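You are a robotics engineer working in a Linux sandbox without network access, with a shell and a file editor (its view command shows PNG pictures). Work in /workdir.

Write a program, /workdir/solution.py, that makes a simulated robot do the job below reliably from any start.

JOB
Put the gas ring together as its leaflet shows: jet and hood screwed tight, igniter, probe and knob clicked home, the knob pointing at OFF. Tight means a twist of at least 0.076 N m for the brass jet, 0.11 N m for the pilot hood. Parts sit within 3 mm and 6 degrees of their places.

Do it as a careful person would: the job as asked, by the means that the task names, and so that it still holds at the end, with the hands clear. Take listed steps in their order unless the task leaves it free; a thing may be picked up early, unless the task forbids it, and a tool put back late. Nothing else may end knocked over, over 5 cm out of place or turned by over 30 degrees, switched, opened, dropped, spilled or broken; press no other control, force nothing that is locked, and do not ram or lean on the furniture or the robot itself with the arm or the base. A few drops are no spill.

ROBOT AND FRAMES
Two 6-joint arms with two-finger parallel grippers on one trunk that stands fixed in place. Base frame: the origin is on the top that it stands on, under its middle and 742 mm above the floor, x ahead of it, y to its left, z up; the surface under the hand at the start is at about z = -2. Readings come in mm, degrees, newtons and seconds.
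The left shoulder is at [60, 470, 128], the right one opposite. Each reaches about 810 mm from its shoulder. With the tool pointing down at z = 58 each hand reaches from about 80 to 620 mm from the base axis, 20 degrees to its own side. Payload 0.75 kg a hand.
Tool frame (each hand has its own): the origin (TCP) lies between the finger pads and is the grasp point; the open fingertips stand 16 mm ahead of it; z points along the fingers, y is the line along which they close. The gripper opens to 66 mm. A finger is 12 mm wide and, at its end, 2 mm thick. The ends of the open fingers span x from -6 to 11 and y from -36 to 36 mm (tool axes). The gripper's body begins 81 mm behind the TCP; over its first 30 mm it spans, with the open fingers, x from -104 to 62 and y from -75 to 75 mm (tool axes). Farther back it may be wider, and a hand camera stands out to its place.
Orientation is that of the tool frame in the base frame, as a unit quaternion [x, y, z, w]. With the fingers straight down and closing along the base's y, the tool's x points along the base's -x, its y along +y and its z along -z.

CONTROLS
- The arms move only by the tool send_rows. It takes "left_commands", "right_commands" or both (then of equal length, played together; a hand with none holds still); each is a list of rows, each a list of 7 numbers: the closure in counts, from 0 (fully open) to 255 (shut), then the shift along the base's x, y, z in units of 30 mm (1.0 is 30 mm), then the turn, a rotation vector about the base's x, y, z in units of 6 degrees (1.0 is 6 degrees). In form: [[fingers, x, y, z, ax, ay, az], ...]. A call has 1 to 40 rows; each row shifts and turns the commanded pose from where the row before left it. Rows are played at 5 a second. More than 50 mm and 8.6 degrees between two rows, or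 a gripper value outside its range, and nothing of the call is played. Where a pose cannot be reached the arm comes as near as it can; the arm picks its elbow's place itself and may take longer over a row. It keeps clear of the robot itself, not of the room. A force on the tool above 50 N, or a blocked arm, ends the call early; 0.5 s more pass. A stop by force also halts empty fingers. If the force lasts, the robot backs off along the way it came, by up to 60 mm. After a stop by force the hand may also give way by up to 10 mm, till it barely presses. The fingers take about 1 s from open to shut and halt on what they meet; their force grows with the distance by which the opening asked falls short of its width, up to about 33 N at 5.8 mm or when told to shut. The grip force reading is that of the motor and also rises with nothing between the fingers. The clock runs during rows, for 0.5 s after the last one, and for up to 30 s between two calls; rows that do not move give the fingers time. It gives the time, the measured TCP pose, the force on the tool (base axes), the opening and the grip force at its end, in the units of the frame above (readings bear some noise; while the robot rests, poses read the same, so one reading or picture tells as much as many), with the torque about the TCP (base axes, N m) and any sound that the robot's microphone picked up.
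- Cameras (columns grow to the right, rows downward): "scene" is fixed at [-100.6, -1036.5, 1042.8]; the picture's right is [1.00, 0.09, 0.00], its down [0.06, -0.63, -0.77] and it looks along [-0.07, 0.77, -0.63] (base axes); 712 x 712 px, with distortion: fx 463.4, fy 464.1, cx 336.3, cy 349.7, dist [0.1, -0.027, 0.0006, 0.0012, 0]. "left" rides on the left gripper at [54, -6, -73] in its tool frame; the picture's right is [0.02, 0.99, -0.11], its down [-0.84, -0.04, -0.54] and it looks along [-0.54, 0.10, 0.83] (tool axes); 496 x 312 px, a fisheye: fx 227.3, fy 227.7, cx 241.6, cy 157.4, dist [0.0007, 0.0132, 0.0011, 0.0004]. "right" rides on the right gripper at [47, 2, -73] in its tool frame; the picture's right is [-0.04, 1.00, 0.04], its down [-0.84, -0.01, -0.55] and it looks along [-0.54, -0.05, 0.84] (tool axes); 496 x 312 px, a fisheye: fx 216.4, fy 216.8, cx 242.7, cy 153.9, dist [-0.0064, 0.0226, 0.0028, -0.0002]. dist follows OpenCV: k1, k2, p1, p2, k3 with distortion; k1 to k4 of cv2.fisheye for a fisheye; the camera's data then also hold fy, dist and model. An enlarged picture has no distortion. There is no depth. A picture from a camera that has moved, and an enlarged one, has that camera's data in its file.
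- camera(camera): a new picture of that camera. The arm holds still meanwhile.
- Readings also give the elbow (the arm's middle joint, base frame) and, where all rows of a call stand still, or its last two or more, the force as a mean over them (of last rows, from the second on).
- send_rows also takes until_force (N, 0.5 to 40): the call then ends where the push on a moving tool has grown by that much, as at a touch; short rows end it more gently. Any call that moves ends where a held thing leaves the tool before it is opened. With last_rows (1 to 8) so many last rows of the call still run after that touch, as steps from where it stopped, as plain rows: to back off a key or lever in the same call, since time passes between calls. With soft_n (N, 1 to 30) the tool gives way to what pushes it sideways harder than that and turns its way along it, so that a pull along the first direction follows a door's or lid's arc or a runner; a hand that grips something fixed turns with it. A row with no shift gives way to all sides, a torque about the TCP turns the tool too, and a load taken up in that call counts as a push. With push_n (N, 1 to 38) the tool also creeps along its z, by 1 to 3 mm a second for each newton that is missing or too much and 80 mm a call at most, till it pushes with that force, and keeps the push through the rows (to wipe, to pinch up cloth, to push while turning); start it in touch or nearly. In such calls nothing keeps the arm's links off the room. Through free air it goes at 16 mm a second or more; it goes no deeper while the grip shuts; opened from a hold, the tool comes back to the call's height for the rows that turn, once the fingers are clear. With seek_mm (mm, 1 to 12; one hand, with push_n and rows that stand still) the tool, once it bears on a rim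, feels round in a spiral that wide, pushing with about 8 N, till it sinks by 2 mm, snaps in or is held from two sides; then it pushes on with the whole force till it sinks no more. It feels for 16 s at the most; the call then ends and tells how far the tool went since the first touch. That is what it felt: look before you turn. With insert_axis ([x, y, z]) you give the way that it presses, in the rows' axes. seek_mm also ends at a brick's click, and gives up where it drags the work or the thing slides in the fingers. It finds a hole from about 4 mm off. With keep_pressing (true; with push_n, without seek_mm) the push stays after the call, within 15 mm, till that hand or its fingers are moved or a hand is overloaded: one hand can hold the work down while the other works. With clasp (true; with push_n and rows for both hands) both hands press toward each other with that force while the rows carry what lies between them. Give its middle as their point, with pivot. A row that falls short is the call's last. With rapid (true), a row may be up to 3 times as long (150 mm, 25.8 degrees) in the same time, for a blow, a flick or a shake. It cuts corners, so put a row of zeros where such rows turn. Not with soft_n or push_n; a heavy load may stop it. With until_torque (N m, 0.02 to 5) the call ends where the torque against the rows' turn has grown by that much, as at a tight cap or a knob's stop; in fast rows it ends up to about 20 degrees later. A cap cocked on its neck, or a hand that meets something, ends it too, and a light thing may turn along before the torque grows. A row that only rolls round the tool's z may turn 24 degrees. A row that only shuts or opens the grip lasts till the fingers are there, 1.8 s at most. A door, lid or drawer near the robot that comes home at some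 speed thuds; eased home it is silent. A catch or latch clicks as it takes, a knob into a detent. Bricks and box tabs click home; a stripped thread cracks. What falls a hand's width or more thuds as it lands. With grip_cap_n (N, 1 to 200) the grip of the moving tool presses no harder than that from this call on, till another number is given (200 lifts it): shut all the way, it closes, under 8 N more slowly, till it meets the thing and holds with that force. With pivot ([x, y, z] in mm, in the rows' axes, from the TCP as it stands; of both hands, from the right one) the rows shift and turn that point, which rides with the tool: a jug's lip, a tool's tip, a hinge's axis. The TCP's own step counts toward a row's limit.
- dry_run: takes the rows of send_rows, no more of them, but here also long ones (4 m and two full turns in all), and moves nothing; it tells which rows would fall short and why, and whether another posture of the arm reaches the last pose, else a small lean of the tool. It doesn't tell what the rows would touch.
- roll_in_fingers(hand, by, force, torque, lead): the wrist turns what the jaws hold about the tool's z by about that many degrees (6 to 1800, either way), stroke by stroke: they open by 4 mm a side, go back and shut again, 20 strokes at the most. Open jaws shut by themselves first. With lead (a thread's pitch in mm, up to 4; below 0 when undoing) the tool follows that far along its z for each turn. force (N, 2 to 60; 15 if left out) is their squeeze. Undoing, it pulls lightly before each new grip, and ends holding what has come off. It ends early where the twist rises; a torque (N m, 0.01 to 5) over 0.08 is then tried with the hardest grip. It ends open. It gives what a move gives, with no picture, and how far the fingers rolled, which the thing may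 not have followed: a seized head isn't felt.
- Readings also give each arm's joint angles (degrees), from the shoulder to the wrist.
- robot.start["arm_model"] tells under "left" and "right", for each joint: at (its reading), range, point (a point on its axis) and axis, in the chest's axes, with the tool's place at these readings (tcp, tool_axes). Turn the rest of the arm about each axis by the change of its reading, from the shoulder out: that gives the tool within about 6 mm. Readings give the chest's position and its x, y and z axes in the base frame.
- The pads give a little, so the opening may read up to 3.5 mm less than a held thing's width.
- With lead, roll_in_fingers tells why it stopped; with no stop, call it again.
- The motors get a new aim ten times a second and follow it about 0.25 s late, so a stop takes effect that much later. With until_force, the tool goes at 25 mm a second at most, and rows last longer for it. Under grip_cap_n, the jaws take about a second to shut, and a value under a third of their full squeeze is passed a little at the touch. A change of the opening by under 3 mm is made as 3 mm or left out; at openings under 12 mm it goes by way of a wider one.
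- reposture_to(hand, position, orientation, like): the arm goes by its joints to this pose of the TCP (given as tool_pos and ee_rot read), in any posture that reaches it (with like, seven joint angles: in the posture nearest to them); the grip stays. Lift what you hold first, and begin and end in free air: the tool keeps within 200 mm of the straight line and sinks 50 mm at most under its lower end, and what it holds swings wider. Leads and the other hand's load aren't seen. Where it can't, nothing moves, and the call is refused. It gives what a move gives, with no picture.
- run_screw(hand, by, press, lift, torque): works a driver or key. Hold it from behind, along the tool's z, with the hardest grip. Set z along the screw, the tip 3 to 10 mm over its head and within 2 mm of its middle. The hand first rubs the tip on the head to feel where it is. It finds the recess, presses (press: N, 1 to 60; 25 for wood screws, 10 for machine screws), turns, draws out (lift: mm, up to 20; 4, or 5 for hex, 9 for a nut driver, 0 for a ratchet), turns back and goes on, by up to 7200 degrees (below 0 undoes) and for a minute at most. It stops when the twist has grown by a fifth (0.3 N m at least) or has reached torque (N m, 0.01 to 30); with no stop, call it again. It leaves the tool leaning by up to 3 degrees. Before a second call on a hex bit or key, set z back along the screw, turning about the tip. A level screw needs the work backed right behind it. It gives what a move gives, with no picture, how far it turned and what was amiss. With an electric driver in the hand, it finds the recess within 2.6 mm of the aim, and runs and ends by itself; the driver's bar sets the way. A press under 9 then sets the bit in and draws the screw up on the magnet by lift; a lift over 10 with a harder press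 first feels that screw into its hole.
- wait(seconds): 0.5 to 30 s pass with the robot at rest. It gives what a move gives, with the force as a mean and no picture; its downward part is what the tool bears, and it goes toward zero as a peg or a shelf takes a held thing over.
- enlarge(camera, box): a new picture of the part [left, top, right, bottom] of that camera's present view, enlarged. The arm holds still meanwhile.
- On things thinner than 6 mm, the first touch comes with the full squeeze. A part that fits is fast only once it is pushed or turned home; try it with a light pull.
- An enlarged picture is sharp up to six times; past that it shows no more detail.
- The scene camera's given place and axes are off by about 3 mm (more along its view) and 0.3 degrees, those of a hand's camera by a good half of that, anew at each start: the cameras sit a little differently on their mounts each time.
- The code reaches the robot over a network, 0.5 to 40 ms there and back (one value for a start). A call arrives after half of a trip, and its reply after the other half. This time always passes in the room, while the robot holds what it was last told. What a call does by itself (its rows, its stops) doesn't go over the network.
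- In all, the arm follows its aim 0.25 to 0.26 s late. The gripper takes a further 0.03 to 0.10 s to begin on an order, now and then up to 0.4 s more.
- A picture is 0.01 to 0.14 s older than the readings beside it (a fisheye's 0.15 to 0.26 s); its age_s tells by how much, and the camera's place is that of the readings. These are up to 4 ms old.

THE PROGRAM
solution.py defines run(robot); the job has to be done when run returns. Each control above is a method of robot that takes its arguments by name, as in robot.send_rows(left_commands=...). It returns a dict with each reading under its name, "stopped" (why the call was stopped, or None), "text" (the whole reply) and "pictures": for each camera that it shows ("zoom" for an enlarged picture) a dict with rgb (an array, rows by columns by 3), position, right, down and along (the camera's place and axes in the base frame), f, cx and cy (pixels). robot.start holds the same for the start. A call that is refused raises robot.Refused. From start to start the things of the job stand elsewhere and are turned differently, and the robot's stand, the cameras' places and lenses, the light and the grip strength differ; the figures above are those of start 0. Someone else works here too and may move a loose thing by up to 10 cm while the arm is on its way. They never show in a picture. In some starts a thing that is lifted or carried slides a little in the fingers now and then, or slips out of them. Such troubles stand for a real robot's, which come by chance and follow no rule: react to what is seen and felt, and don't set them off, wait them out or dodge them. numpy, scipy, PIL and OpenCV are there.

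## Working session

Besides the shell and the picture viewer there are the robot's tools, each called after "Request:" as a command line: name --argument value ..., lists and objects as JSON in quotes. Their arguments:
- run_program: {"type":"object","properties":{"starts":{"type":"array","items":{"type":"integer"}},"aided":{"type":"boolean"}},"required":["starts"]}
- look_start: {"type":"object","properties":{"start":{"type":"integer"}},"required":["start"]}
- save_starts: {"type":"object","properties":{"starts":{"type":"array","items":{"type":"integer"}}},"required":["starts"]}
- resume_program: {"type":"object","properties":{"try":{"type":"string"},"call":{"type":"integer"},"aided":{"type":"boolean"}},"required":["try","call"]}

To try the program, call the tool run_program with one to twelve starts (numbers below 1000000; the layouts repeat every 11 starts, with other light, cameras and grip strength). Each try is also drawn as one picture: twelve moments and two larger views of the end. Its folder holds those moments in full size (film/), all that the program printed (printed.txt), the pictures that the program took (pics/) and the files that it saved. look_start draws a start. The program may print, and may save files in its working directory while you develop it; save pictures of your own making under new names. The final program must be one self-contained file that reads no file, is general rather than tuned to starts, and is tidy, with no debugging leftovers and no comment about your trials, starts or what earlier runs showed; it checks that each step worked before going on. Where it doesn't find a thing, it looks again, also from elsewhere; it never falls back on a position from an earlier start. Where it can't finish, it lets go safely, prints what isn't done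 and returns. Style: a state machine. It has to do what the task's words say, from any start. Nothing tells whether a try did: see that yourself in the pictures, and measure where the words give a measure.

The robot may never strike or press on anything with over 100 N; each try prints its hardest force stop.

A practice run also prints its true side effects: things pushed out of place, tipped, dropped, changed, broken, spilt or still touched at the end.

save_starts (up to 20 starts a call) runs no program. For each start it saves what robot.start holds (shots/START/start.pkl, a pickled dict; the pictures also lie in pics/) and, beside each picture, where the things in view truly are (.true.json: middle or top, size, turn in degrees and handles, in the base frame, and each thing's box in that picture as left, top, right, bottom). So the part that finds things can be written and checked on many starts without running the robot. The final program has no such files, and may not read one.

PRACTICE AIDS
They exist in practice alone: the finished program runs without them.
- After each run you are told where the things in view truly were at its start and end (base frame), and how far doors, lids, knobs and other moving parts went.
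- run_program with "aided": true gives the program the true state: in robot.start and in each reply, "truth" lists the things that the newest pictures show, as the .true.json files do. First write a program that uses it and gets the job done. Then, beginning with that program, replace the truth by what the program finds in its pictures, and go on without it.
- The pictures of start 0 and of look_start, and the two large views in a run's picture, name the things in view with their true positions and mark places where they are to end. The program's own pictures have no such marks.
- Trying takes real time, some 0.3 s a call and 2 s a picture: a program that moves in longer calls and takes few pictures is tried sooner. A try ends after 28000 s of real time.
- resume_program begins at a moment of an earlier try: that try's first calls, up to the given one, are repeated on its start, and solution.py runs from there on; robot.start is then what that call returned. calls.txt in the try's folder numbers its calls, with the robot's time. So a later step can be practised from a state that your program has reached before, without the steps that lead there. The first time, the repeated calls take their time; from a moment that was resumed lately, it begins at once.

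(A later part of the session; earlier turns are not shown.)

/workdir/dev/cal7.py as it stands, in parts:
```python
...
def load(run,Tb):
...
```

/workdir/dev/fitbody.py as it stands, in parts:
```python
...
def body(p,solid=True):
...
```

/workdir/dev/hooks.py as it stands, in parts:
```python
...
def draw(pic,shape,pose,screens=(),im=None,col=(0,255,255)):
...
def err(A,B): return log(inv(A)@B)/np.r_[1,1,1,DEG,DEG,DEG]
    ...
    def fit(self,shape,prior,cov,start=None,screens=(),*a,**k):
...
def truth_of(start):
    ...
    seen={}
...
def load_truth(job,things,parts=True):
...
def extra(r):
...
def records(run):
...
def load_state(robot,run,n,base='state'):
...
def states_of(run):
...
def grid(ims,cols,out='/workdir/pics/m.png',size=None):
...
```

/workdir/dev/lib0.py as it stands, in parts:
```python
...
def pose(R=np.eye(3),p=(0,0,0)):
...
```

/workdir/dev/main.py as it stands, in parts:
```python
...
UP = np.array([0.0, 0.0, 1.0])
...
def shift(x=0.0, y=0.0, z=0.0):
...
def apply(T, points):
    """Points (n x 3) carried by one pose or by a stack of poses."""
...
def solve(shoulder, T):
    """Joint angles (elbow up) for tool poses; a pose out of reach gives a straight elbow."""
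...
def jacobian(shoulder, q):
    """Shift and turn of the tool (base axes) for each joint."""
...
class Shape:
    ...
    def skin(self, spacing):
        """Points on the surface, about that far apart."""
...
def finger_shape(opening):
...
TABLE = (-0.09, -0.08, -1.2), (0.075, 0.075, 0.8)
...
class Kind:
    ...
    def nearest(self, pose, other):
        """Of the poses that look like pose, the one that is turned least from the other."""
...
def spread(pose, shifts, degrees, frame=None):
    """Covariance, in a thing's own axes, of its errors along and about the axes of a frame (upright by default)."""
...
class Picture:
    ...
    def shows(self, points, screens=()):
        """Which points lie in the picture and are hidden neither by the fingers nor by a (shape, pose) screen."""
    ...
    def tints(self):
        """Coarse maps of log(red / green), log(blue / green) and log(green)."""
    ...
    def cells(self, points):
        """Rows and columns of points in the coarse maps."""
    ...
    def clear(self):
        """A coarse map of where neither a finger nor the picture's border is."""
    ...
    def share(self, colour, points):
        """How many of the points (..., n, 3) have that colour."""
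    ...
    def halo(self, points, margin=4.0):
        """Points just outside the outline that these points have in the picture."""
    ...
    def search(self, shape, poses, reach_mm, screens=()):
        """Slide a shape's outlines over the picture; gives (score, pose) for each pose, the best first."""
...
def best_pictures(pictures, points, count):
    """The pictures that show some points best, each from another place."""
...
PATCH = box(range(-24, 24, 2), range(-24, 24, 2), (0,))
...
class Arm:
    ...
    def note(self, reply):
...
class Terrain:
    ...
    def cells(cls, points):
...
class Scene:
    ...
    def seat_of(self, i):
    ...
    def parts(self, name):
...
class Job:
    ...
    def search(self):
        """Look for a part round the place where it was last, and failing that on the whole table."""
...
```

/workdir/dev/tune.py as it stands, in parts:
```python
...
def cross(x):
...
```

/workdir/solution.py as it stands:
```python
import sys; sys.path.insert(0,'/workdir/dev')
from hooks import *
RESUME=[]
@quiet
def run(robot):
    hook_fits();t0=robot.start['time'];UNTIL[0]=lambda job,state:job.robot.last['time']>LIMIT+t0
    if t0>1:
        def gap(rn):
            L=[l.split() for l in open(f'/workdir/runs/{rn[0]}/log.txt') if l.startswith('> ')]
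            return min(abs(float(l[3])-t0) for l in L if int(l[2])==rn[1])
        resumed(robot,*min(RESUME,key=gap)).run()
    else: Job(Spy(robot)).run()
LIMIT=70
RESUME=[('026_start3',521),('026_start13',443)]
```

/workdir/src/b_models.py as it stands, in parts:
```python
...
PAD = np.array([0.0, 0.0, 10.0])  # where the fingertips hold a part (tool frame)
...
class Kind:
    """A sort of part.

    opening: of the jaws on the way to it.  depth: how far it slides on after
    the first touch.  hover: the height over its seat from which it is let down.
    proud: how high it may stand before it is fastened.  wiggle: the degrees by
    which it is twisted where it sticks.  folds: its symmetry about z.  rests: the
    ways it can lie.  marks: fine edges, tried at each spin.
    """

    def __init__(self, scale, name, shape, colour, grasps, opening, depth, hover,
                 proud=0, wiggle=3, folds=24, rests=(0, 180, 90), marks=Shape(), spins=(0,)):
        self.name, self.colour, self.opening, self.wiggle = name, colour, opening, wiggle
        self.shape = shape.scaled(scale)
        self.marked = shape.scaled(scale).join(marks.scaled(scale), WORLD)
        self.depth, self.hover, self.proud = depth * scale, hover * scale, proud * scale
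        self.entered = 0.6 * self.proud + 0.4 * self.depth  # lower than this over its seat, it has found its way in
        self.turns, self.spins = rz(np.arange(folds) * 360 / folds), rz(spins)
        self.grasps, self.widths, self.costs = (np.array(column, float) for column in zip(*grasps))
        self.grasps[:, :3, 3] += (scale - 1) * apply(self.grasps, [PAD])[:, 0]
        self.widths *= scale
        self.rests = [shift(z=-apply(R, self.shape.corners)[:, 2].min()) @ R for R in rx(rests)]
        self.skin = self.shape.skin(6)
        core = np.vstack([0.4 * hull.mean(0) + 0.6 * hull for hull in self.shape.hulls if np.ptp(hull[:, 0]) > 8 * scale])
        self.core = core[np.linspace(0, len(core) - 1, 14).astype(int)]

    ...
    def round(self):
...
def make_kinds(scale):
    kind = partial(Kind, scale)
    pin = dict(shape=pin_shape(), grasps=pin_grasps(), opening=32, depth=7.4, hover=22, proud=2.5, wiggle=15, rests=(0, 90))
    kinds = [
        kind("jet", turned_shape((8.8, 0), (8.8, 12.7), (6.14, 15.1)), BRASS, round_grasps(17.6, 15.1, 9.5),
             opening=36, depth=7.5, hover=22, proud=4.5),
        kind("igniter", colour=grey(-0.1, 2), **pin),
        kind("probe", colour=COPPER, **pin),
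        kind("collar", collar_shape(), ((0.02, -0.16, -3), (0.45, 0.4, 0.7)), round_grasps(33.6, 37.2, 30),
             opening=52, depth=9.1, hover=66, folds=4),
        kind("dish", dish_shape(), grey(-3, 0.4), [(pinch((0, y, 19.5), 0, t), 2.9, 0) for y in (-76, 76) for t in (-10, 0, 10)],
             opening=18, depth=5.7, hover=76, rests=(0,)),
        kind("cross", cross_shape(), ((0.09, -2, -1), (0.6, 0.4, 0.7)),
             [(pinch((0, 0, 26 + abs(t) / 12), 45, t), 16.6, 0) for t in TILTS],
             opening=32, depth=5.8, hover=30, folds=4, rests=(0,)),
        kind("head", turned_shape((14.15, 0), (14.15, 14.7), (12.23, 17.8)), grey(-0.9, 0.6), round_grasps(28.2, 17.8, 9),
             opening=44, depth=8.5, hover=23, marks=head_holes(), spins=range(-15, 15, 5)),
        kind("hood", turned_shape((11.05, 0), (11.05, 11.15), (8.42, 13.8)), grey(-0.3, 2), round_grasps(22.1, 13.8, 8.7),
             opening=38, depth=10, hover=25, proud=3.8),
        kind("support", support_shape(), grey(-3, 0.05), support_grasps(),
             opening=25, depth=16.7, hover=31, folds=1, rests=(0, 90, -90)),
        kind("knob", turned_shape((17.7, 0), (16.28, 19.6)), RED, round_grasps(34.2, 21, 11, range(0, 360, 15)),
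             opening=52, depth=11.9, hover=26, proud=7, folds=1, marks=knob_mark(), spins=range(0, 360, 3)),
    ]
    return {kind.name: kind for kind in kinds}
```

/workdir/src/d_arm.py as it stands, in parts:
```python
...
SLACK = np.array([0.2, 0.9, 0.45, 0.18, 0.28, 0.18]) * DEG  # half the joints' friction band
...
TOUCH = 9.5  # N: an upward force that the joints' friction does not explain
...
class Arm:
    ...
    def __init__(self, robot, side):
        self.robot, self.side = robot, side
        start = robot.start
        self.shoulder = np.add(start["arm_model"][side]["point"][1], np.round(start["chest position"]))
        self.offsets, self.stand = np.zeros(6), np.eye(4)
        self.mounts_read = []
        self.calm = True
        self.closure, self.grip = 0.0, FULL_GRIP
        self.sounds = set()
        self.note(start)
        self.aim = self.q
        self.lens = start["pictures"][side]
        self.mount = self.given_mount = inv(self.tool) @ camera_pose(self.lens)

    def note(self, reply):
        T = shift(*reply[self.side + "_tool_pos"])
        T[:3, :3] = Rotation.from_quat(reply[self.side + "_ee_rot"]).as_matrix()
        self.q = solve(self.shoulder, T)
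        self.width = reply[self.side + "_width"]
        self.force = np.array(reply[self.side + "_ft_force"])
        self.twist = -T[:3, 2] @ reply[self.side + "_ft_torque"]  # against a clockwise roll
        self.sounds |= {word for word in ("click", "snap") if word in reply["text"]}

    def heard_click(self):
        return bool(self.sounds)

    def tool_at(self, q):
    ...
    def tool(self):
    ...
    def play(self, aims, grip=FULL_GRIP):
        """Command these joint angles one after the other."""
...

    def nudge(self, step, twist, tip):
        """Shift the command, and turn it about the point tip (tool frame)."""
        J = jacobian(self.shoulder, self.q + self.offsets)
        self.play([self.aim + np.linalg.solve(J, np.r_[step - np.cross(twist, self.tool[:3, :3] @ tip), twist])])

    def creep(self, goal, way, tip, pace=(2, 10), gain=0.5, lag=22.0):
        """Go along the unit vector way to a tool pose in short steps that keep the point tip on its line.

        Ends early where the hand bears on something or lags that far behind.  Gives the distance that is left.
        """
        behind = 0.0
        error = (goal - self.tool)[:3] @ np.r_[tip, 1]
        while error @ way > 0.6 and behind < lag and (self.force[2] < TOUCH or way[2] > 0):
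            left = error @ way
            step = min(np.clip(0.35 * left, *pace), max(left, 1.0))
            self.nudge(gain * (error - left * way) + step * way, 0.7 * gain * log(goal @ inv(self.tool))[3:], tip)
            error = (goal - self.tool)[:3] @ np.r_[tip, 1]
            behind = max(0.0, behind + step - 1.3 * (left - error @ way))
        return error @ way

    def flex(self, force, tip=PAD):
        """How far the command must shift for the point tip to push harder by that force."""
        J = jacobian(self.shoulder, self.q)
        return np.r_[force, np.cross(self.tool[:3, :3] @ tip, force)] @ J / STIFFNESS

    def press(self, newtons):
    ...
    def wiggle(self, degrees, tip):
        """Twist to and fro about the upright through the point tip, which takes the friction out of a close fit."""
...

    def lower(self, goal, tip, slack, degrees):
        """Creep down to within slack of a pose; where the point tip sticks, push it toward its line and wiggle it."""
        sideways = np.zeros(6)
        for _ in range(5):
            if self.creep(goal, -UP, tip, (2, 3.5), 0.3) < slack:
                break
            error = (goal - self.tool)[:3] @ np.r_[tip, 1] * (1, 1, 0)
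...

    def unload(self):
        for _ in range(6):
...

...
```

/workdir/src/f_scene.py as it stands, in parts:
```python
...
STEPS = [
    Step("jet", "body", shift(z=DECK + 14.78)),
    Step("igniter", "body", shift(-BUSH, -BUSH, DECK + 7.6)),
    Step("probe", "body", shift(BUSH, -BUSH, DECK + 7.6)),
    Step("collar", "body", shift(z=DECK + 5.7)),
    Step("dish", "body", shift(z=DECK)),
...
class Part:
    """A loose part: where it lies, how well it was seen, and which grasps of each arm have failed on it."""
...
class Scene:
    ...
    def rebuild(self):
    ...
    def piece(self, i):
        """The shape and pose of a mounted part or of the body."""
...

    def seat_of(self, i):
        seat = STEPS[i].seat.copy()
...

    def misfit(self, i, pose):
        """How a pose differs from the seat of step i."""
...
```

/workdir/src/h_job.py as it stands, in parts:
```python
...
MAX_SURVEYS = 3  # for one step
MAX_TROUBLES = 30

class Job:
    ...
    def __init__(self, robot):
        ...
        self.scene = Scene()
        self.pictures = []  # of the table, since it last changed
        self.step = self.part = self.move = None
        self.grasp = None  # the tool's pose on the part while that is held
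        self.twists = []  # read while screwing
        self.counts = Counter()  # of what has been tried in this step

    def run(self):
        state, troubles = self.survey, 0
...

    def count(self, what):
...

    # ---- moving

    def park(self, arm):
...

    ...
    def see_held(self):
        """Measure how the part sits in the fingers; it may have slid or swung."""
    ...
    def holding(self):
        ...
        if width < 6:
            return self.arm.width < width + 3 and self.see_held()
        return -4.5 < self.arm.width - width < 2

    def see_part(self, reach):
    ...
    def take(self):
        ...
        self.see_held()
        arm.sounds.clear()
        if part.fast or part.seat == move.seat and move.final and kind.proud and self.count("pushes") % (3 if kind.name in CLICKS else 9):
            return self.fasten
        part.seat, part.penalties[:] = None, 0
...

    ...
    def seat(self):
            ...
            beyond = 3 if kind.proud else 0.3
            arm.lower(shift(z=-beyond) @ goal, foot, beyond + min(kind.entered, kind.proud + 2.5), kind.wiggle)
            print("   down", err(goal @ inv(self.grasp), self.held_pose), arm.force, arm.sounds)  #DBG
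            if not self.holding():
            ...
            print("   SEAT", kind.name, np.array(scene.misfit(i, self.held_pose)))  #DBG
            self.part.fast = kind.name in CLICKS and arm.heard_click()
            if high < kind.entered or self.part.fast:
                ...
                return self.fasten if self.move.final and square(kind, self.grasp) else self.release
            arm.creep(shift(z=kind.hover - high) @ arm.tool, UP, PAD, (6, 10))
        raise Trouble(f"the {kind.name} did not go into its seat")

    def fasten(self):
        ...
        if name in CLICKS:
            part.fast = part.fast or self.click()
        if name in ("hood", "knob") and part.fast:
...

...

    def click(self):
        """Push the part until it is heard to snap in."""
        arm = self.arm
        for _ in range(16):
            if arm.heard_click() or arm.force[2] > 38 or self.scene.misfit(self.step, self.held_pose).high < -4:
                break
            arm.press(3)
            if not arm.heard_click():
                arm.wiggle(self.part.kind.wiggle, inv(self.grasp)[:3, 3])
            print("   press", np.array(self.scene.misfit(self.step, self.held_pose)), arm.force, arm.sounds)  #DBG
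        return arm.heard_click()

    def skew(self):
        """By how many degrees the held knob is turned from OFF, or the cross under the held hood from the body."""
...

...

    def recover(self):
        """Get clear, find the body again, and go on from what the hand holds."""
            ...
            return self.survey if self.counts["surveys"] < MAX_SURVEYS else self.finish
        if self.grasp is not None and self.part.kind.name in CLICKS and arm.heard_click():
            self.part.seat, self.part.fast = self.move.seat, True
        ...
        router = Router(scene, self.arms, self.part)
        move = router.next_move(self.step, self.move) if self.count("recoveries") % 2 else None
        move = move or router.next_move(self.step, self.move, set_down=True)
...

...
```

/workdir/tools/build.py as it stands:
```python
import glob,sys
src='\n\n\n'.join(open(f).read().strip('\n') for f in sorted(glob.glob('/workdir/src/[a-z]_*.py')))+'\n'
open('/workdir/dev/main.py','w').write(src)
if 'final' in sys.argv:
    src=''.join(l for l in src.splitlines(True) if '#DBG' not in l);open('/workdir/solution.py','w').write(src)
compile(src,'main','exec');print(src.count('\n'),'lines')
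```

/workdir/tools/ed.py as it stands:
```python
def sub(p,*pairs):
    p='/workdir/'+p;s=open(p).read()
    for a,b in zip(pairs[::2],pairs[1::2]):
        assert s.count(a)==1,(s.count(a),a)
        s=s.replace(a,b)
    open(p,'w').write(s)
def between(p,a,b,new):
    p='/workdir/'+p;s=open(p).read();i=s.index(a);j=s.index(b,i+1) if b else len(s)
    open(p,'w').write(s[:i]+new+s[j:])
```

```bash
cd /workdir && grep -B5 -A5 "heard: pop" runs/02*/log.txt | cut -c5-170; cd dev; cat > t2.py <<'E'
from hooks import *
run=sys.argv[1];a,b=int(sys.argv[2]),int(sys.argv[3])
S=states_of(run);n0=S[0];job=None
for i,(name,k,r) in enumerate(records(run)):
    n=n0+i
    if n>b: break
    if job and name!='enlarge':
        for arm in job.arms: arm.note(r)
        if n>=a and job.grasp is not None:
            sc=job.scene;seat=sc.seat_of(job.step);P=job.part.kind.nearest(job.held_pose,seat)
            print(n,name[:4],err(seat,P),inv(seat)[:3,:3]@job.arm.force,extra(r))
    if n in S: job,state=load_state(None,run,n)
E
python3 t2.py 031_start13 508 545
```

```text
/025_start18/log.txt-   found igniter 0.41 [ 602.39 -131.59    9.53    0.96] 
/025_start18/log.txt-   found igniter 0.41 [ 595.   -129.17    9.39    0.96] 
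/025_start18/log.txt-   found igniter 0.4 [658.05 -20.7    8.95  -1.3 ] 
/025_start18/log.txt-   found igniter 0.38 [517.64 -45.97   8.75   2.16] 
/025_start18/log.txt-> survey 566 615.7 764
/025_start18/log.txt:      [567 send_rows] ['heard: pop']
/025_start18/log.txt-> take_stock 689 721.4 893
/025_start18/log.txt-   review dish 0.62 [0.59]
/025_start18/log.txt-   review cross 0.64 [0.63 0.64 0.64]
/025_start18/log.txt-   review collar 0.67 [0.72 0.66 0.66]
/025_start18/log.txt-   review support 0.73 [0.72 0.73 0.52]

/026_start18/log.txt-   stuck [-1.03  0.49 -8.52] [ 5.8 -2.3 12.6]
/026_start18/log.txt-   stuck [-1.03  0.49 -8.52] [ 5.1  1.1 10.1]
/026_start18/log.txt-   down [-0.37 -1.16  8.22 -0.19  0.49 -0.26] [ 1.5 -1.1 14.9] set()
/026_start18/log.txt-#47   held 0.71 33.5 [ 0.07  0.   -0.41  0.73 -3.59  0.28]
/026_start18/log.txt-   SEAT collar [ 0.3   6.69  3.17 -0.66]
/026_start18/log.txt:      [791 send_rows] ['heard: pop']
/026_start18/log.txt-#48   held 0.73 33.5 [ 0.06  0.01  0.16 -0.46  2.51 -0.15]
/026_start18/log.txt-#49   body 0.79 [-0.31  0.17  0.08  0.02 -0.01  0.04]
/026_start18/log.txt-   base 0.8 [ 0.    0.01 -0.02  0.01 -0.    0.  ]
/026_start18/log.txt-   entry [-0.29 -0.12  8.39  0.07  0.07  0.02] [-0.2 -1.6  3.2]
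/026_start18/log.txt-   down [-0.23 -0.16  0.29  0.06  0.07  0.03] [ 0.1 -0.3  4.1] set()
508 send [-1.25 -0.94 61.33 -0.36  0.13 -0.27] [-0.6  -0.03  2.9 ] []
509 send [-1.24 -0.83 55.64 -0.37  0.13 -0.27] [-0.9  -0.05  1.9 ] []
510 send [-0.7  -0.69 49.05 -0.37  0.24  0.2 ] [-0.82 -1.45  2.8 ] []
511 send [ 0.06  0.06 42.66 -0.37  0.12  0.21] [-0.22 -1.41  3.4 ] []
512 send [-0.09 -0.05 37.37 -0.38  0.24  0.22] [-1.66 -0.69  2.2 ] []
513 send [-0.1   0.74 30.52  0.21 -0.07 -0.23] [-1.69 -0.19  2.6 ] []
514 send [ 0.03  0.98 24.92  0.09  0.03 -0.22] [-1.39 -0.18  3.5 ] []
515 send [ 0.3   0.09 19.34  0.09  0.03 -0.21] [-1.09 -0.16  4.2 ] []
516 send [-0.23 -0.94 15.95  0.08  0.03 -0.09] [-0.31  0.08  3.6 ] []
517 send [-0.02 -0.93 13.65  0.08  0.03 -0.09] [-1.78 -0.4   2.4 ] []
518 send [ 1.36 -1.07 10.85 -0.25 -0.22  0.49] [-1.53 -1.29  3.  ] []
519 send [ 1.08 -1.29  9.95 -0.25 -0.22  0.49] [-0.58 -0.33  3.2 ] []
520 send [ 0.48 -1.69  9.94 -0.5   0.11  0.49] [-4.64 -1.26 13.4 ] []
521 send [ 0.48 -1.69  9.94 -0.5   0.11  0.37] [-0.74 -2.95 12.5 ] []
522 send [-1.36 -0.18  9.65 -0.17  0.47 -0.2 ] [ 0.82 -0.26  6.5 ] []
523 send [-1.46 -0.08  9.65 -0.17  0.47 -0.08] [-0.8  -0.04  8.3 ] []
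524 send [-1.61 -0.17  9.54 -0.3   0.7   0.03] [-1.44 -1.18 17.4 ] []
525 send [-1.85 -0.26  9.44 -0.43  0.92  0.04] [-4.14 -1.23 16.6 ] []
526 send [-1.75 -0.38  9.44 -0.31  0.93 -0.65] [-2.93 -1.26 17.5 ] ['heard: pop']
527 send [-1.84 -0.34  9.33 -0.54  0.91 -0.42] [-2.24  0.58 11.4 ] ['heard: snap']
528 send [-1.36 -0.41  9.33 -0.53  0.8  -0.77] [-1.39  1.63 13.3 ] []
529 send [-1.36 -0.41  9.43 -0.53  0.8  -0.54] [ 3.15  2.88 11.2 ] []
530 wait [-1.46 -0.42  9.43 -0.53  0.8  -0.54] [ 3.37  2.39 10.9 ] []
532 send [ 2.08  0.71  8.96  0.09 -0.08 -0.43] [ 7.05  4.7  -0.8 ] []
533 send [ 2.95  1.24 12.46  0.23 -0.54 -0.32] [ 5.65  2.82 -2.3 ] []
534 send [ 2.54 -0.04 17.15  0.02 -0.89  0.13] [ 2.35  0.93 -3.6 ] []
535 send [ 2.52  0.04 21.85  0.13 -0.88  0.01] [-0.04 -1.1  -5.4 ] []
536 wait [ 2.53 -0.04 21.94  0.02 -0.89 -0.11] [-0.47 -0.63 -6.2 ] []
539 send [-1.11 -0.97 59.68  0.45 -0.06  0.07] [-1.59 -0.19 -5.7 ] []
540 send [-3.   -1.88 59.77  0.32  0.28  0.07] [-9.27 -4.52  1.  ] []
541 send [-0.42 -1.3  52.48  0.32  0.17  0.08] [-11.31  -5.53  -0.2 ] []
542 send [ 1.37 -0.28 46.58  0.31  0.28  0.09] [-10.27  -4.47   0.1 ] []
543 send [ 1.16 -1.41 43.87 -0.15  0.25 -0.02] [-8.35 -4.77  0.3 ] []
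544 send [-0.2  -0.65 41.16 -0.39  0.58 -0.01] [-6.39 -4.06  0.6 ] []
545 send [-0.85 -0.69 39.56 -0.41  0.81 -0.01] [-4.72 -3.37  2.2 ] []
```

```bash
cd /workdir && grep -B22 "heard: pop" runs/025_start18/log.txt | grep -v -e found -e review | cut -c1-150; grep -n -E "^>|heard|CHECK|SEAT" runs/025_start18/log.txt | sed -n 20,60p | tr '\n' ';' | cut -c1-1800; cd dev; cat > t3.py <<'E'
from hooks import *
for run,nn in (('031_start13',526),('026_start18',790)):
  S=states_of(run);n0=S[0];job=None
  for i,(name,k,r) in enumerate(records(run)):
    n=n0+i
    if job and name!='enlarge':
        for arm in job.arms: arm.note(r)
    if n in S: job,state=load_state(None,run,n)
    if n==nn: break
  T=inv(job.scene.body)@job.arm.tool;print();print(T[:3],job.scene.scale)
  F=apply(T,finger_shape(job.arm.width).skin(1))
  for x in(-22,22):
      d=norm(F[:,:2]-np.array([x,-22])*job.scene.scale,axis=1);z=F[:,2]/job.scene.scale
      print(np.min(np.where(z<78,d-5.8,np.where(z<93,d-1.6,99))))
E
python3 t3.py
```

```text
   down [ 0.66 -0.3   0.32  0.04 -0.25 -0.08] [ 1.  -2.1 17.8] {'snap'}
#34   held 0.46 10.4 [ 3.83 -0.55 -1.03  0.83  6.08  0.04]
   SEAT igniter [5.67 0.98 5.89 0.  ]
#35   held 0.39 10.6 [ 1.51  0.62 -0.69 -0.27  1.33  0.06]
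#36   body 0.2 [-1.27  3.55 -0.   -0.   -0.   -0.29]
#37   body 0.19 [-0.91  3.15 -0.05  0.   -0.   -1.37]
seat: the body is not where it was
> recover 536 578.0 695
#38   body again 0.23 [-16.89  20.98   0.15   0.01   0.01  -4.43]
      [541 send_rows] ['stopped in row 14 (left hand): the held thing left the tool; the commanded pose is now the measured one']
recover: the left arm was stopped: stopped in row 14 (left hand): the held thing left the tool; the commanded pose is now the measured one
> recover 541 589.1 710
> search 542 590.0 710
> survey 566 615.7 764
      [567 send_rows] ['heard: pop']
90:> take 324 377.8 539;93:> fasten 334 384.9 545;95:> release 354 403.3 565;96:> plan 360 407.9 567;98:> approach 360 407.9 567;101:> take 367 420.6 574;104:> fasten 377 427.7 578;108:> release 397 446.4 599;109:> plan 403 450.9 602;111:> approach 403 450.9 602;114:> take 410 463.6 608;117:> fasten 421 471.4 613;126:> release 432 480.1 622;127:> check 439 485.3 624;131:   CHECK jet [ 0.32 -0.98  0.47  0.  ] [];132:> plan 442 486.3 626;134:> approach 442 486.3 626;137:> take 450 500.3 634;140:> carry 466 511.8 642;141:> set_down 468 516.7 646;144:> release 480 525.0 653;145:> plan 488 530.9 657;147:> approach 488 530.9 657;150:> take 496 548.0 666;153:> carry 509 557.4 673;154:> seat 511 562.4 676;159:      [523 send_rows] ['heard: snap'];162:   SEAT igniter [5.67 0.98 5.89 0.  ];167:> recover 536 578.0 695;171:> recover 541 589.1 710;172:> search 542 590.0 710;181:> survey 566 615.7 764;182:      [567 send_rows] ['heard: pop'];183:> take_stock 689 721.4 893;261:> plan 737 808.8 1194;263:> approach 737 808.8 1194;265:> recover 739 849.1 1223;269:> plan 751 877.5 1248;271:> finish 751 877.5 1248;

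[[ 0.01  1.   -0.02 -1.39]
 [ 1.   -0.01 -0.01 -0.61]
 [-0.01 -0.02 -1.   86.23]] 1.005607150439839
6.497322638253607
5.67379522294944

[[ 0.01  1.   -0.01 -1.73]
 [ 1.   -0.01 -0.    1.44]
 [-0.   -0.01 -1.   91.6 ]] 1.0297067712997414
10.014060708609604
9.33177028688785
```

```bash
cd /workdir && python3 - <<'E'
import sys; sys.path.insert(0,'tools')
from ed import *
sub('src/d_arm.py','''        self.sounds = set()
''','''        self.snaps = 0  # parts that were heard to snap in while this arm moved, less those heard to pop out
''','''        self.sounds |= {word for word in ("click", "snap") if word in reply["text"]}

    def heard_click(self):
        return bool(self.sounds)
''','''        heard = reply["text"].partition("heard:")[2]
        self.snaps += heard.count("snap") - heard.count("pop")
''','''    def nudge(self, step, twist, tip):
        """Shift the command, and turn it about the point tip (tool frame)."""
        J = jacobian(self.shoulder, self.q + self.offsets)
        self.play([self.aim + np.linalg.solve(J, np.r_[step - np.cross(twist, self.tool[:3, :3] @ tip), twist])])
''','''    def joint_step(self, step, twist=np.zeros(3), tip=PAD):
        """The change of the joints that shifts the tool and turns it about the point tip (tool frame)."""
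        J = jacobian(self.shoulder, self.q + self.offsets)
        return np.linalg.solve(J, np.r_[step - np.cross(twist, self.tool[:3, :3] @ tip), twist])

    def error(self, goal, tip):
        """The way from the point tip (tool frame) to its place at a tool pose."""
        return (goal - self.tool)[:3] @ np.r_[tip, 1]

    def reversal(self, way):
        """What takes the load off the joints and carries them through their friction, if going that way turns them back."""
        lead, change = self.aim - self.q, self.joint_step(30 * way)
        return (lead @ change < 0) * (np.clip(np.clip(lead, -SLACK, SLACK) + change, -0.8 * SLACK, 0.8 * SLACK) - lead)
''')
between('src/d_arm.py','        behind = 0.0\n','    def flex(','''        behind, error, lead = 0.0, self.error(goal, tip), self.reversal(way)
        while error @ way > 0.6 and behind < lag and (self.force[2] < TOUCH or way[2] > 0):
            left = error @ way
            step = min(np.clip(0.35 * left, *pace), max(left, 1.0))
            twist = 0.7 * gain * log(goal @ inv(self.tool))[3:]
            self.play([self.aim + lead + self.joint_step(gain * (error - left * way) + step * way, twist, tip)])
            error, lead = self.error(goal, tip), 0
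            behind = max(0.0, behind + step - 1.3 * (left - error @ way))
        return error @ way

    def centre(self, goal, tip):
        """Bring the point tip right over its place, without going down."""
        for _ in range(6):
            error = self.error(goal, tip) * (1, 1, 0)
            if norm(error) < 0.55 or self.force[2] > TOUCH:
                break
            self.play([self.aim + self.joint_step(0.55 * error)])

''')
between('src/d_arm.py','    def lower(self','    def unload(self','''    def lower(self, goal, tip, slack, catch, degrees):
        """Creep down to within slack of a pose.

        Where the point tip sticks no farther than catch from its line, it is pushed toward that and wiggled.
        """
        sideways, snaps = np.zeros(6), self.snaps
        for _ in range(6):
            if self.creep(goal, -UP, tip, (2, 3.5), 0.3) < slack:
                break
            error = self.error(goal, tip) * (1, 1, 0)
            print("   stuck", self.error(goal, tip), self.force)  #DBG
            if norm(error) > catch or self.snaps != snaps:
                break
            push = self.flex(0.9 * error / max(norm(error), 0.8), tip)
            sideways += push
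            self.play([self.aim + push])
            self.wiggle(degrees, tip)
        if sideways.any():
            self.play([self.aim - sideways])
            self.creep(goal, -UP, tip, (2, 3.5), 0.3)

''')
sub('src/b_models.py','proud=0, wiggle=3, folds=24,','proud=0, catch=3, wiggle=3, folds=24,','self.name, self.colour, self.opening, self.wiggle = name, colour, opening, wiggle','self.name, self.colour, self.opening, self.catch, self.wiggle = name, colour, opening, catch, wiggle',
'''    proud: how high it may stand before it is fastened.  wiggle: the degrees by
    which it is twisted where it sticks.  folds: its symmetry about z.  rests: the
    ways it can lie.  marks: fine edges, tried at each spin.''','''    proud: how high it may stand before it is fastened.  catch: from how far aside
    its chamfer leads it in.  wiggle: the degrees by which it is twisted where it
    sticks.  folds: its symmetry about z.  rests: the ways it can lie.
    marks: fine edges, tried at each spin.''','hover=66, folds=4','hover=66, catch=1, folds=4')
sub('src/h_job.py','''        self.twists = []  # read while screwing
''','''        self.twists = []  # read while screwing
        self.snaps_before = 0  # when the held part was taken
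        self.repairs = 0  # how often a part has been pushed home again
''','''    # ---- moving
''','''    # ---- listening

    @property
    def snaps(self):
        return sum(arm.snaps for arm in self.arms)

    def clicked(self):
        """Whether the held part has been heard to snap in."""
        return self.part.kind.name in CLICKS and self.snaps > self.snaps_before

    def suspects(self):
        """The parts that were clicked home, if one of them has been heard to pop out since."""
        steps = sorted(i for i in self.scene.mounted if STEPS[i].name in CLICKS)
        return steps if self.snaps < len(steps) and self.repairs < MAX_REPAIRS else []

    # ---- moving
''','MAX_TROUBLES = 30','MAX_REPAIRS = 6\nMAX_TROUBLES = 30',
'''        self.pictures = []
        if not scene.todo:''','''        self.pictures = []
        if self.suspects():
            return self.repair
        if not scene.todo:''',
'''        self.see_held()
        arm.sounds.clear()
''','''        self.snaps_before = self.snaps
        self.see_held()
''','''            arm.sounds.clear()
            arm.creep(shift(z=kind.depth) @ goal, -UP, foot, (2, 6))
''','''            arm.creep(shift(z=kind.depth + 1.5) @ goal, -UP, foot, (2, 6))
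            arm.centre(goal, foot)
''','''            arm.lower(shift(z=-beyond) @ goal, foot, beyond + min(kind.entered, kind.proud + 2.5), kind.wiggle)
''','''            if not self.suspects():
                arm.lower(shift(z=-beyond) @ goal, foot, beyond + min(kind.entered, kind.proud + 2.5) - 0.7, kind.catch, kind.wiggle)
''','self.held_pose), arm.force, arm.sounds)','self.held_pose), arm.force, self.snaps)','self.part.fast = kind.name in CLICKS and arm.heard_click()','self.part.fast = self.clicked()',
'''            arm.creep(shift(z=kind.hover - high) @ arm.tool, UP, PAD, (6, 10))
''','''            arm.creep(shift(z=kind.hover) @ goal, UP, foot, (4, 8))
            if self.suspects():
                break
''','part.fast = part.fast or self.click()','part.fast = self.click() or part.fast',
'''        if self.grasp is not None and self.part.kind.name in CLICKS and arm.heard_click():''','''        if self.grasp is not None and self.clicked():''',
'if self.count("recoveries") % 2 else None','if self.count("recoveries") % 2 and not self.suspects() else None',
'''    def recover(self):''','''    def repair(self):
        """Take one of the parts that may have popped out back into the work, to be pushed home again."""
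        scene, steps = self.scene, self.suspects()
        self.step = steps[self.repairs % len(steps)]
        self.repairs += 1
        self.part = scene.unmount(self.step)
        self.part.fast = True
        return self.plan

    def recover(self):''')
between('src/h_job.py','    def click(self','    def skew(','''    def click(self):
        """Push and wiggle the part until it is heard to snap in."""
        arm, most = self.arm, 23 if self.part.fast else 38
        for _ in range(16):
            if self.clicked() or arm.force[2] > most or self.scene.misfit(self.step, self.held_pose).high < -3:
                break
            arm.press(3)
            if not self.clicked():
                arm.wiggle(self.part.kind.wiggle, inv(self.grasp)[:3, 3])
            print("   press", np.array(self.scene.misfit(self.step, self.held_pose)), arm.force, self.snaps)  #DBG
        return self.clicked()

''')
sub('src/f_scene.py','''    def seat_of(self''','''    def unmount(self, i):
        """Count a mounted part as loose again, and give it."""
        part = Part(self.kinds[STEPS[i].name], self.piece(i)[1])
        part.seat = i
        self.loose.append(part)
        del self.mounted[i]
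        self.rebuild()
        return part

    def seat_of(self''')
E
grep -n "sounds\|heard_click\|nudge" src/*.py; python3 - <<'E'
import json,glob
for f in glob.glob('/workdir/shots/100/pics/*scene*.true.json'):
    d=json.load(open(f));d=d if isinstance(d,list) else d.get('things',d)
    print(d[4])
import collections
C=collections.Counter()
for f in glob.glob('/workdir/shots/*/pics/*.true.json'):
    d=json.load(open(f));d=d if isinstance(d,list) else d.get('things',d)
    for t in d: C[t['name'],tuple(t.keys()),round(t['size'][2]/t['size'][0],1)]+=1
for k,v in sorted(C.items()): print(k[0],k[1][5:],k[2],v)
E
```

```text
{'name': 'burner head', 'centre': [442.0, 387.0, 1.0], 'size': [29.0, 29.0, 19.0], 'yaw': 19.0, 'tilt': 0, 'foot_top_z': [-8.0, 10.0]}
air collar ('foot_top_z',) 1.1 33
air collar ('foot_top_z', 'box') 1.1 87
brass jet ('foot_top_z',) 0.8 23
brass jet ('foot_top_z', 'box') 0.8 97
burner cross ('foot_top_z',) 0.4 17
burner cross ('foot_top_z', 'box') 0.4 103
burner dish ('foot_top_z',) 0.1 19
burner dish ('foot_top_z', 'box') 0.1 101
burner head ('foot_top_z',) 0.6 74
burner head ('foot_top_z',) 0.7 28
burner head ('foot_top_z', 'box') 0.6 310
burner head ('foot_top_z', 'box') 0.7 68
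flame probe ('foot_top_z',) 4.5 3
flame probe ('foot_top_z',) 4.6 13
flame probe ('foot_top_z',) 4.7 8
flame probe ('foot_top_z',) 4.8 9
flame probe ('foot_top_z',) 4.9 2
flame probe ('foot_top_z', 'box') 4.5 6
flame probe ('foot_top_z', 'box') 4.6 20
flame probe ('foot_top_z', 'box') 4.7 28
flame probe ('foot_top_z', 'box') 4.8 21
flame probe ('foot_top_z', 'box') 4.9 10
gas ring body ('foot_top_z',) 0.2 4
gas ring body ('foot_top_z', 'box') 0.2 116
pan support ('foot_top_z',) 1.6 24
pan support ('foot_top_z', 'box') 1.6 456
pilot hood ('foot_top_z',) 0.6 17
pilot hood ('foot_top_z', 'box') 0.6 79
pilot hood ('foot_top_z', 'box') 0.7 24
spark igniter ('foot_top_z',) 4.5 1
spark igniter ('foot_top_z',) 4.6 8
spark igniter ('foot_top_z',) 4.7 7
spark igniter ('foot_top_z',) 4.8 3
spark igniter ('foot_top_z', 'box') 4.5 8
spark igniter ('foot_top_z', 'box') 4.6 25
spark igniter ('foot_top_z', 'box') 4.7 29
spark igniter ('foot_top_z', 'box') 4.8 27
spark igniter ('foot_top_z', 'box') 4.9 12
```

```bash
cd /workdir && python3 tools/build.py && python3 - <<'E'
import json,glob
import collections
C=collections.Counter()
for f in glob.glob('/workdir/shots/*/pics/*.true.json'):
    d=json.load(open(f));d=d if isinstance(d,list) else d.get('things',d)
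    for t in d:
        if t['tilt']>1: C[t['name'],t['tilt']]+=1
print(C, len(glob.glob('/workdir/shots/*')))
E
ls runs/026_start18 | grep stock; grep -n -E "dish|^> (survey|take_stock|search)" runs/026_start18/log.txt | head -20; cat dev/det.py
```

```text
2012 lines
Counter({('pan support', 3): 12}) 40
stock1099.pkl
stock122.pkl
stock1222.pkl
stock178.pkl
stock324.pkl
stock954.pkl
1:> survey 0 0.0 0
5:> take_stock 178 177.7 171
46:> survey 201 227.6 636
47:> take_stock 324 332.3 733
252:> survey 831 835.8 1253
253:> take_stock 954 911.1 1329
276:> survey 978 973.2 1431
277:> take_stock 1099 1072.7 1510
290:> survey 1099 1072.7 1566
291:> take_stock 1222 1170.5 1644
316:Not done: dish, cross, head, head, head, head, hood, support, support, support, support, knob.
from hooks import *
def chart_pic(sc):
    h=sc.terrain().maps[0].reshape(Terrain.SIZE)-sc.table
    return cv2.applyColorMap(np.clip(np.sqrt(np.maximum(h,0))*15,0,255).astype(np.uint8),cv2.COLORMAP_TURBO)[:60:-1,:130:-1,::-1]
if __name__=='__main__':
  ims=[]
  for n in map(int,sys.argv[1:]):
    arms,ov,tiles,body,scale=pickle.load(open(f'/workdir/runs/sv{n}.pkl','rb'))
    for p in ov: del p.tints
    for a in arms: a.table_tint=table_tint([p for p in ov if p.arm is a])
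    sc=Scene();sc.body=body;sc.set_scale(scale);load_truth(sc,truth_of(n));true=sc.loose;sc.loose=[];t=time.time()
    import io,contextlib
    o=io.StringIO()
    with contextlib.redirect_stdout(o): sc.take_stock(tiles+ov)
    t1=time.time();out=[]
    for l in o.getvalue().splitlines():
        w=l.replace('[',' ').replace(']',' ').split();xy=np.array(w[3:5],float)
        e=min([norm(p.pose[:2,3]-xy) for p in true if p.kind.name==w[1]],default=-1)
        out.append((w[1][:2]+'%d/%.0f' if w[-1]=='OK' else '(%d/%.0f)')%(float(w[2])*100,e))
    sc.draw_chart(ov+tiles);print(n,*out,'%.0fs %.0fs'%(t1-t,time.time()-t1),flush=True);ims.append(chart_pic(sc))
    pickle.dump([(p.kind.name,p.pose) for p in sc.loose],open(f'/workdir/runs/loose{n}.pkl','wb'))
  grid(ims,3,'../pics/d%s.png'%sys.argv[1])
```

```bash
cd /workdir/dev && cat > t4.py <<'E'
from hooks import *
job,_=load_state(None,'026_start18',178,'stock');sc=job.scene;k=sc.kinds['dish'];pics=job.pictures
load_truth(sc,truth_of(18));d=sc.parts('dish')[0];T=d.pose;T[2,3]=sc.table;print(T[:3,3],sc.body[:3,3]);sc.loose=[]
ims=[]
for p in best_pictures(pics,T[:3,3]+PATCH[::35]+k.shape.middle*UP,3)+best_pictures(pics,apply(T,k.shape.corners),3):
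    s=p.search(k.shape,[T],15)[0];f=p.fit(k.shape,T,spread(T,(10,10,.5),(.5,.5,5)),s[1]);h=p.halo(apply(f.pose,k.shape.corners))
    print(round(s[0],2),round(f.score,2),p.share(k.colour,apply(f.pose,k.core)),p.share(TABLE,h),p.shows(apply(f.pose,k.core)).mean(),p.arm.table_tint);print((p.tints[p.cells(apply(f.pose,k.core))]-p.arm.table_tint).T)
    ims.append(draw(p,k.shape,f.pose))
grid(ims,3,size=400)
E
python3 t4.py
```

```text
[248.   400.    -4.26] [225.23 178.5   -4.26]
0.73 0.54 0.35714285714285715 0.42857142857142855 0.7142857142857143 [-0.28 -0.04  4.95]
[[ 0.2   0.17  0.05  0.01  0.18  0.19  0.19  0.19  0.2   0.19  0.19  0.28  0.19  0.19]
 [ 0.08  0.12  0.02  0.01  0.21  0.08  0.08  0.08  0.07  0.08  0.08  0.04  0.08  0.09]
 [-0.1  -1.03 -0.36  0.1  -1.54 -0.09 -0.   -0.15 -0.08  0.14  0.43  0.63  0.41  0.1 ]]
0.72 0.76 1.0 0.7857142857142857 1.0 [-0.28 -0.04  4.95]
[[ 0.17  0.21  0.2   0.18  0.19  0.19  0.2   0.21  0.2   0.19  0.18  0.19  0.18  0.19]
 [ 0.14  0.06  0.1   0.15  0.08  0.08  0.08  0.07  0.08  0.08  0.08  0.08  0.08  0.08]
 [-1.44 -0.76 -0.9  -1.37  0.32  0.12 -0.31 -0.48 -0.36 -0.12  0.19  0.37  0.22 -0.25]]
0.68 0.8 0.8571428571428571 0.5714285714285714 0.9285714285714286 [-0.28 -0.04  4.95]
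[[ 0.17  0.18  0.17  0.21  0.16 -0.04  0.22  0.2   0.21  0.2   0.21  0.19  0.21  0.22]
 [ 0.14  0.14  0.12  0.07  0.1  -0.06  0.06  0.08  0.08  0.09  0.08  0.08  0.09  0.06]
 [-1.26 -1.25 -1.14 -0.31 -0.82 -0.38 -0.46 -0.46 -0.38 -0.41 -0.32 -0.23 -0.4  -0.53]]
0.72 0.76 1.0 0.7857142857142857 1.0 [-0.28 -0.04  4.95]
[[ 0.17  0.21  0.2   0.18  0.19  0.19  0.2   0.21  0.2   0.19  0.18  0.19  0.18  0.19]
 [ 0.14  0.06  0.1   0.15  0.08  0.08  0.08  0.07  0.08  0.08  0.08  0.08  0.08  0.08]
 [-1.44 -0.76 -0.9  -1.37  0.32  0.12 -0.31 -0.48 -0.36 -0.12  0.19  0.37  0.22 -0.25]]
0.71 0.75 0.9285714285714286 0.7142857142857143 0.9285714285714286 [-0.28 -0.04  4.95]
[[ 0.18  0.2   0.19  0.17  0.2   0.22  0.19  0.19  0.2   0.18  0.19  0.19  0.19  0.19]
 [ 0.13  0.09  0.07  0.14  0.08  0.16  0.09  0.08  0.08  0.08  0.08  0.08  0.08  0.09]
 [-1.38 -0.98 -0.5  -1.16  0.3  -2.1  -0.37 -0.47 -0.54 -0.19  0.16  0.39 -0.24 -0.4 ]]
0.68 0.8 0.8571428571428571 0.5714285714285714 0.9285714285714286 [-0.28 -0.04  4.95]
[[ 0.17  0.18  0.17  0.21  0.16 -0.04  0.22  0.2   0.21  0.2   0.21  0.19  0.21  0.22]
 [ 0.14  0.14  0.12  0.07  0.1  -0.06  0.06  0.08  0.08  0.09  0.08  0.08  0.09  0.06]
 [-1.26 -1.25 -1.14 -0.31 -0.82 -0.38 -0.46 -0.46 -0.38 -0.41 -0.32 -0.23 -0.4  -0.53]]
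```

View /workdir/pics/m.png

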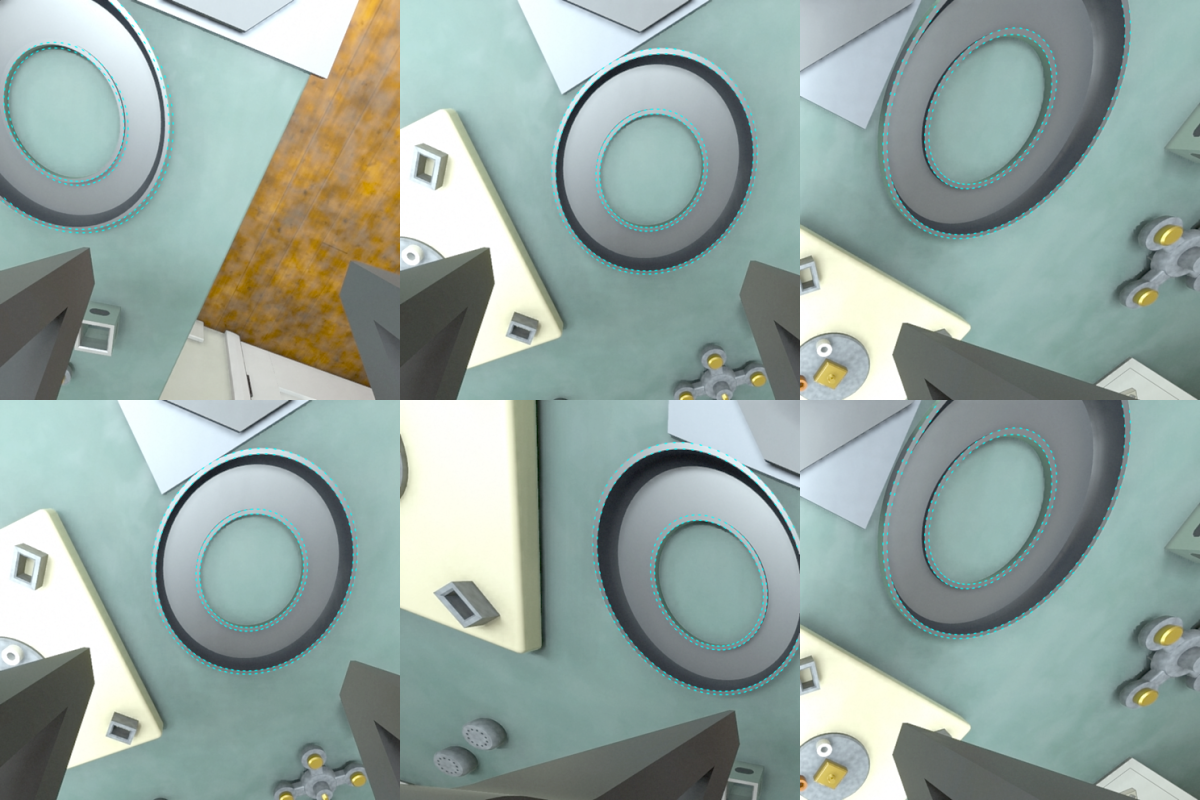

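```bash
cd /workdir/dev && cat > t4.py <<'E'
from hooks import *
job,_=load_state(None,'026_start18',178,'stock');sc=job.scene;pics=job.pictures
patch=np.array([252,396,sc.table])
for f in (1.2,1.6): print([p.share(TABLE, patch + f * PATCH) for p in best_pictures(pics, patch + PATCH[::35], 2)])
for s in list(range(12))+[100,101,102]:
    d=pickle.load(open(f'/workdir/shots/{s}/start.pkl','rb'));T=truth_of(s);b=[t for t in T if 'body' in t['name']][0];ys=[t['centre'][1] for t in T]
    print(s,d['left_tool_pos'],d['right_tool_pos'],b['centre'][:2],min(ys),max(ys))
d=next(records('026_start0'))[2];print(d['left_tool_pos'],d['right_tool_pos'],d['left_joint angles'] if 'left_joint angles' in d else list(d),d['pictures']['scene']['position'])
E
python3 t4.py
```

```text
[np.float64(0.9947916666666666), np.float64(0.9913194444444444)]
[np.float64(0.8715277777777778), np.float64(0.8454861111111112)]
0 [359.4, 214.0, 223.3] [286.7, -44.6, 264.0] [250.0, 175.0] -210.0 501.0
1 [340.7, 472.9, 243.6] [395.2, -469.9, 204.1] [115.0, 240.0] -85.0 597.0
2 [312.9, 167.0, 277.3] [344.3, -83.8, 214.3] [246.0, 96.0] -224.0 493.0
3 [349.8, 230.4, 243.5] [351.8, -42.8, 218.2] [217.0, 177.0] -157.0 529.0
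4 [302.4, 185.6, 247.0] [353.1, -35.4, 219.1] [224.0, 129.0] -196.0 469.0
5 [302.8, 184.9, 279.3] [349.1, -60.3, 217.9] [327.0, 125.0] -189.0 429.0
6 [338.5, 106.2, 221.7] [312.9, -166.6, 269.3] [318.0, 59.0] -289.0 411.0
7 [328.8, 132.5, 220.9] [395.9, -470.7, 215.9] [232.0, 142.0] -285.0 455.0
8 [330.7, 129.3, 259.2] [311.9, -167.4, 243.6] [231.0, 63.0] -242.0 465.0
9 [282.4, 214.7, 288.8] [290.1, -9.3, 220.3] [241.0, 151.0] -202.0 438.0
10 [400.8, 293.8, 225.4] [344.7, -81.0, 223.2] [307.0, 137.0] -296.0 510.0
11 [361.3, 211.4, 222.9] [341.4, -93.1, 222.6] [250.0, 175.0] -210.0 501.0
100 [279.6, 311.7, 341.2] [395.2, -470.0, 204.1] [115.0, 240.0] -85.0 597.0
101 [291.4, 202.5, 310.1] [335.9, -112.3, 256.8] [246.0, 96.0] -224.0 493.0
102 [297.5, 192.9, 263.3] [352.3, -37.8, 218.6] [217.0, 177.0] -158.0 529.0
[269.7, 320.4, 332.4] [395.5, -469.9, 204.2] [35.5, -15.6, 0.0, 86.3, 0.0, 109.9, 35.5] [-1214.9  3010.   1272. ]
```

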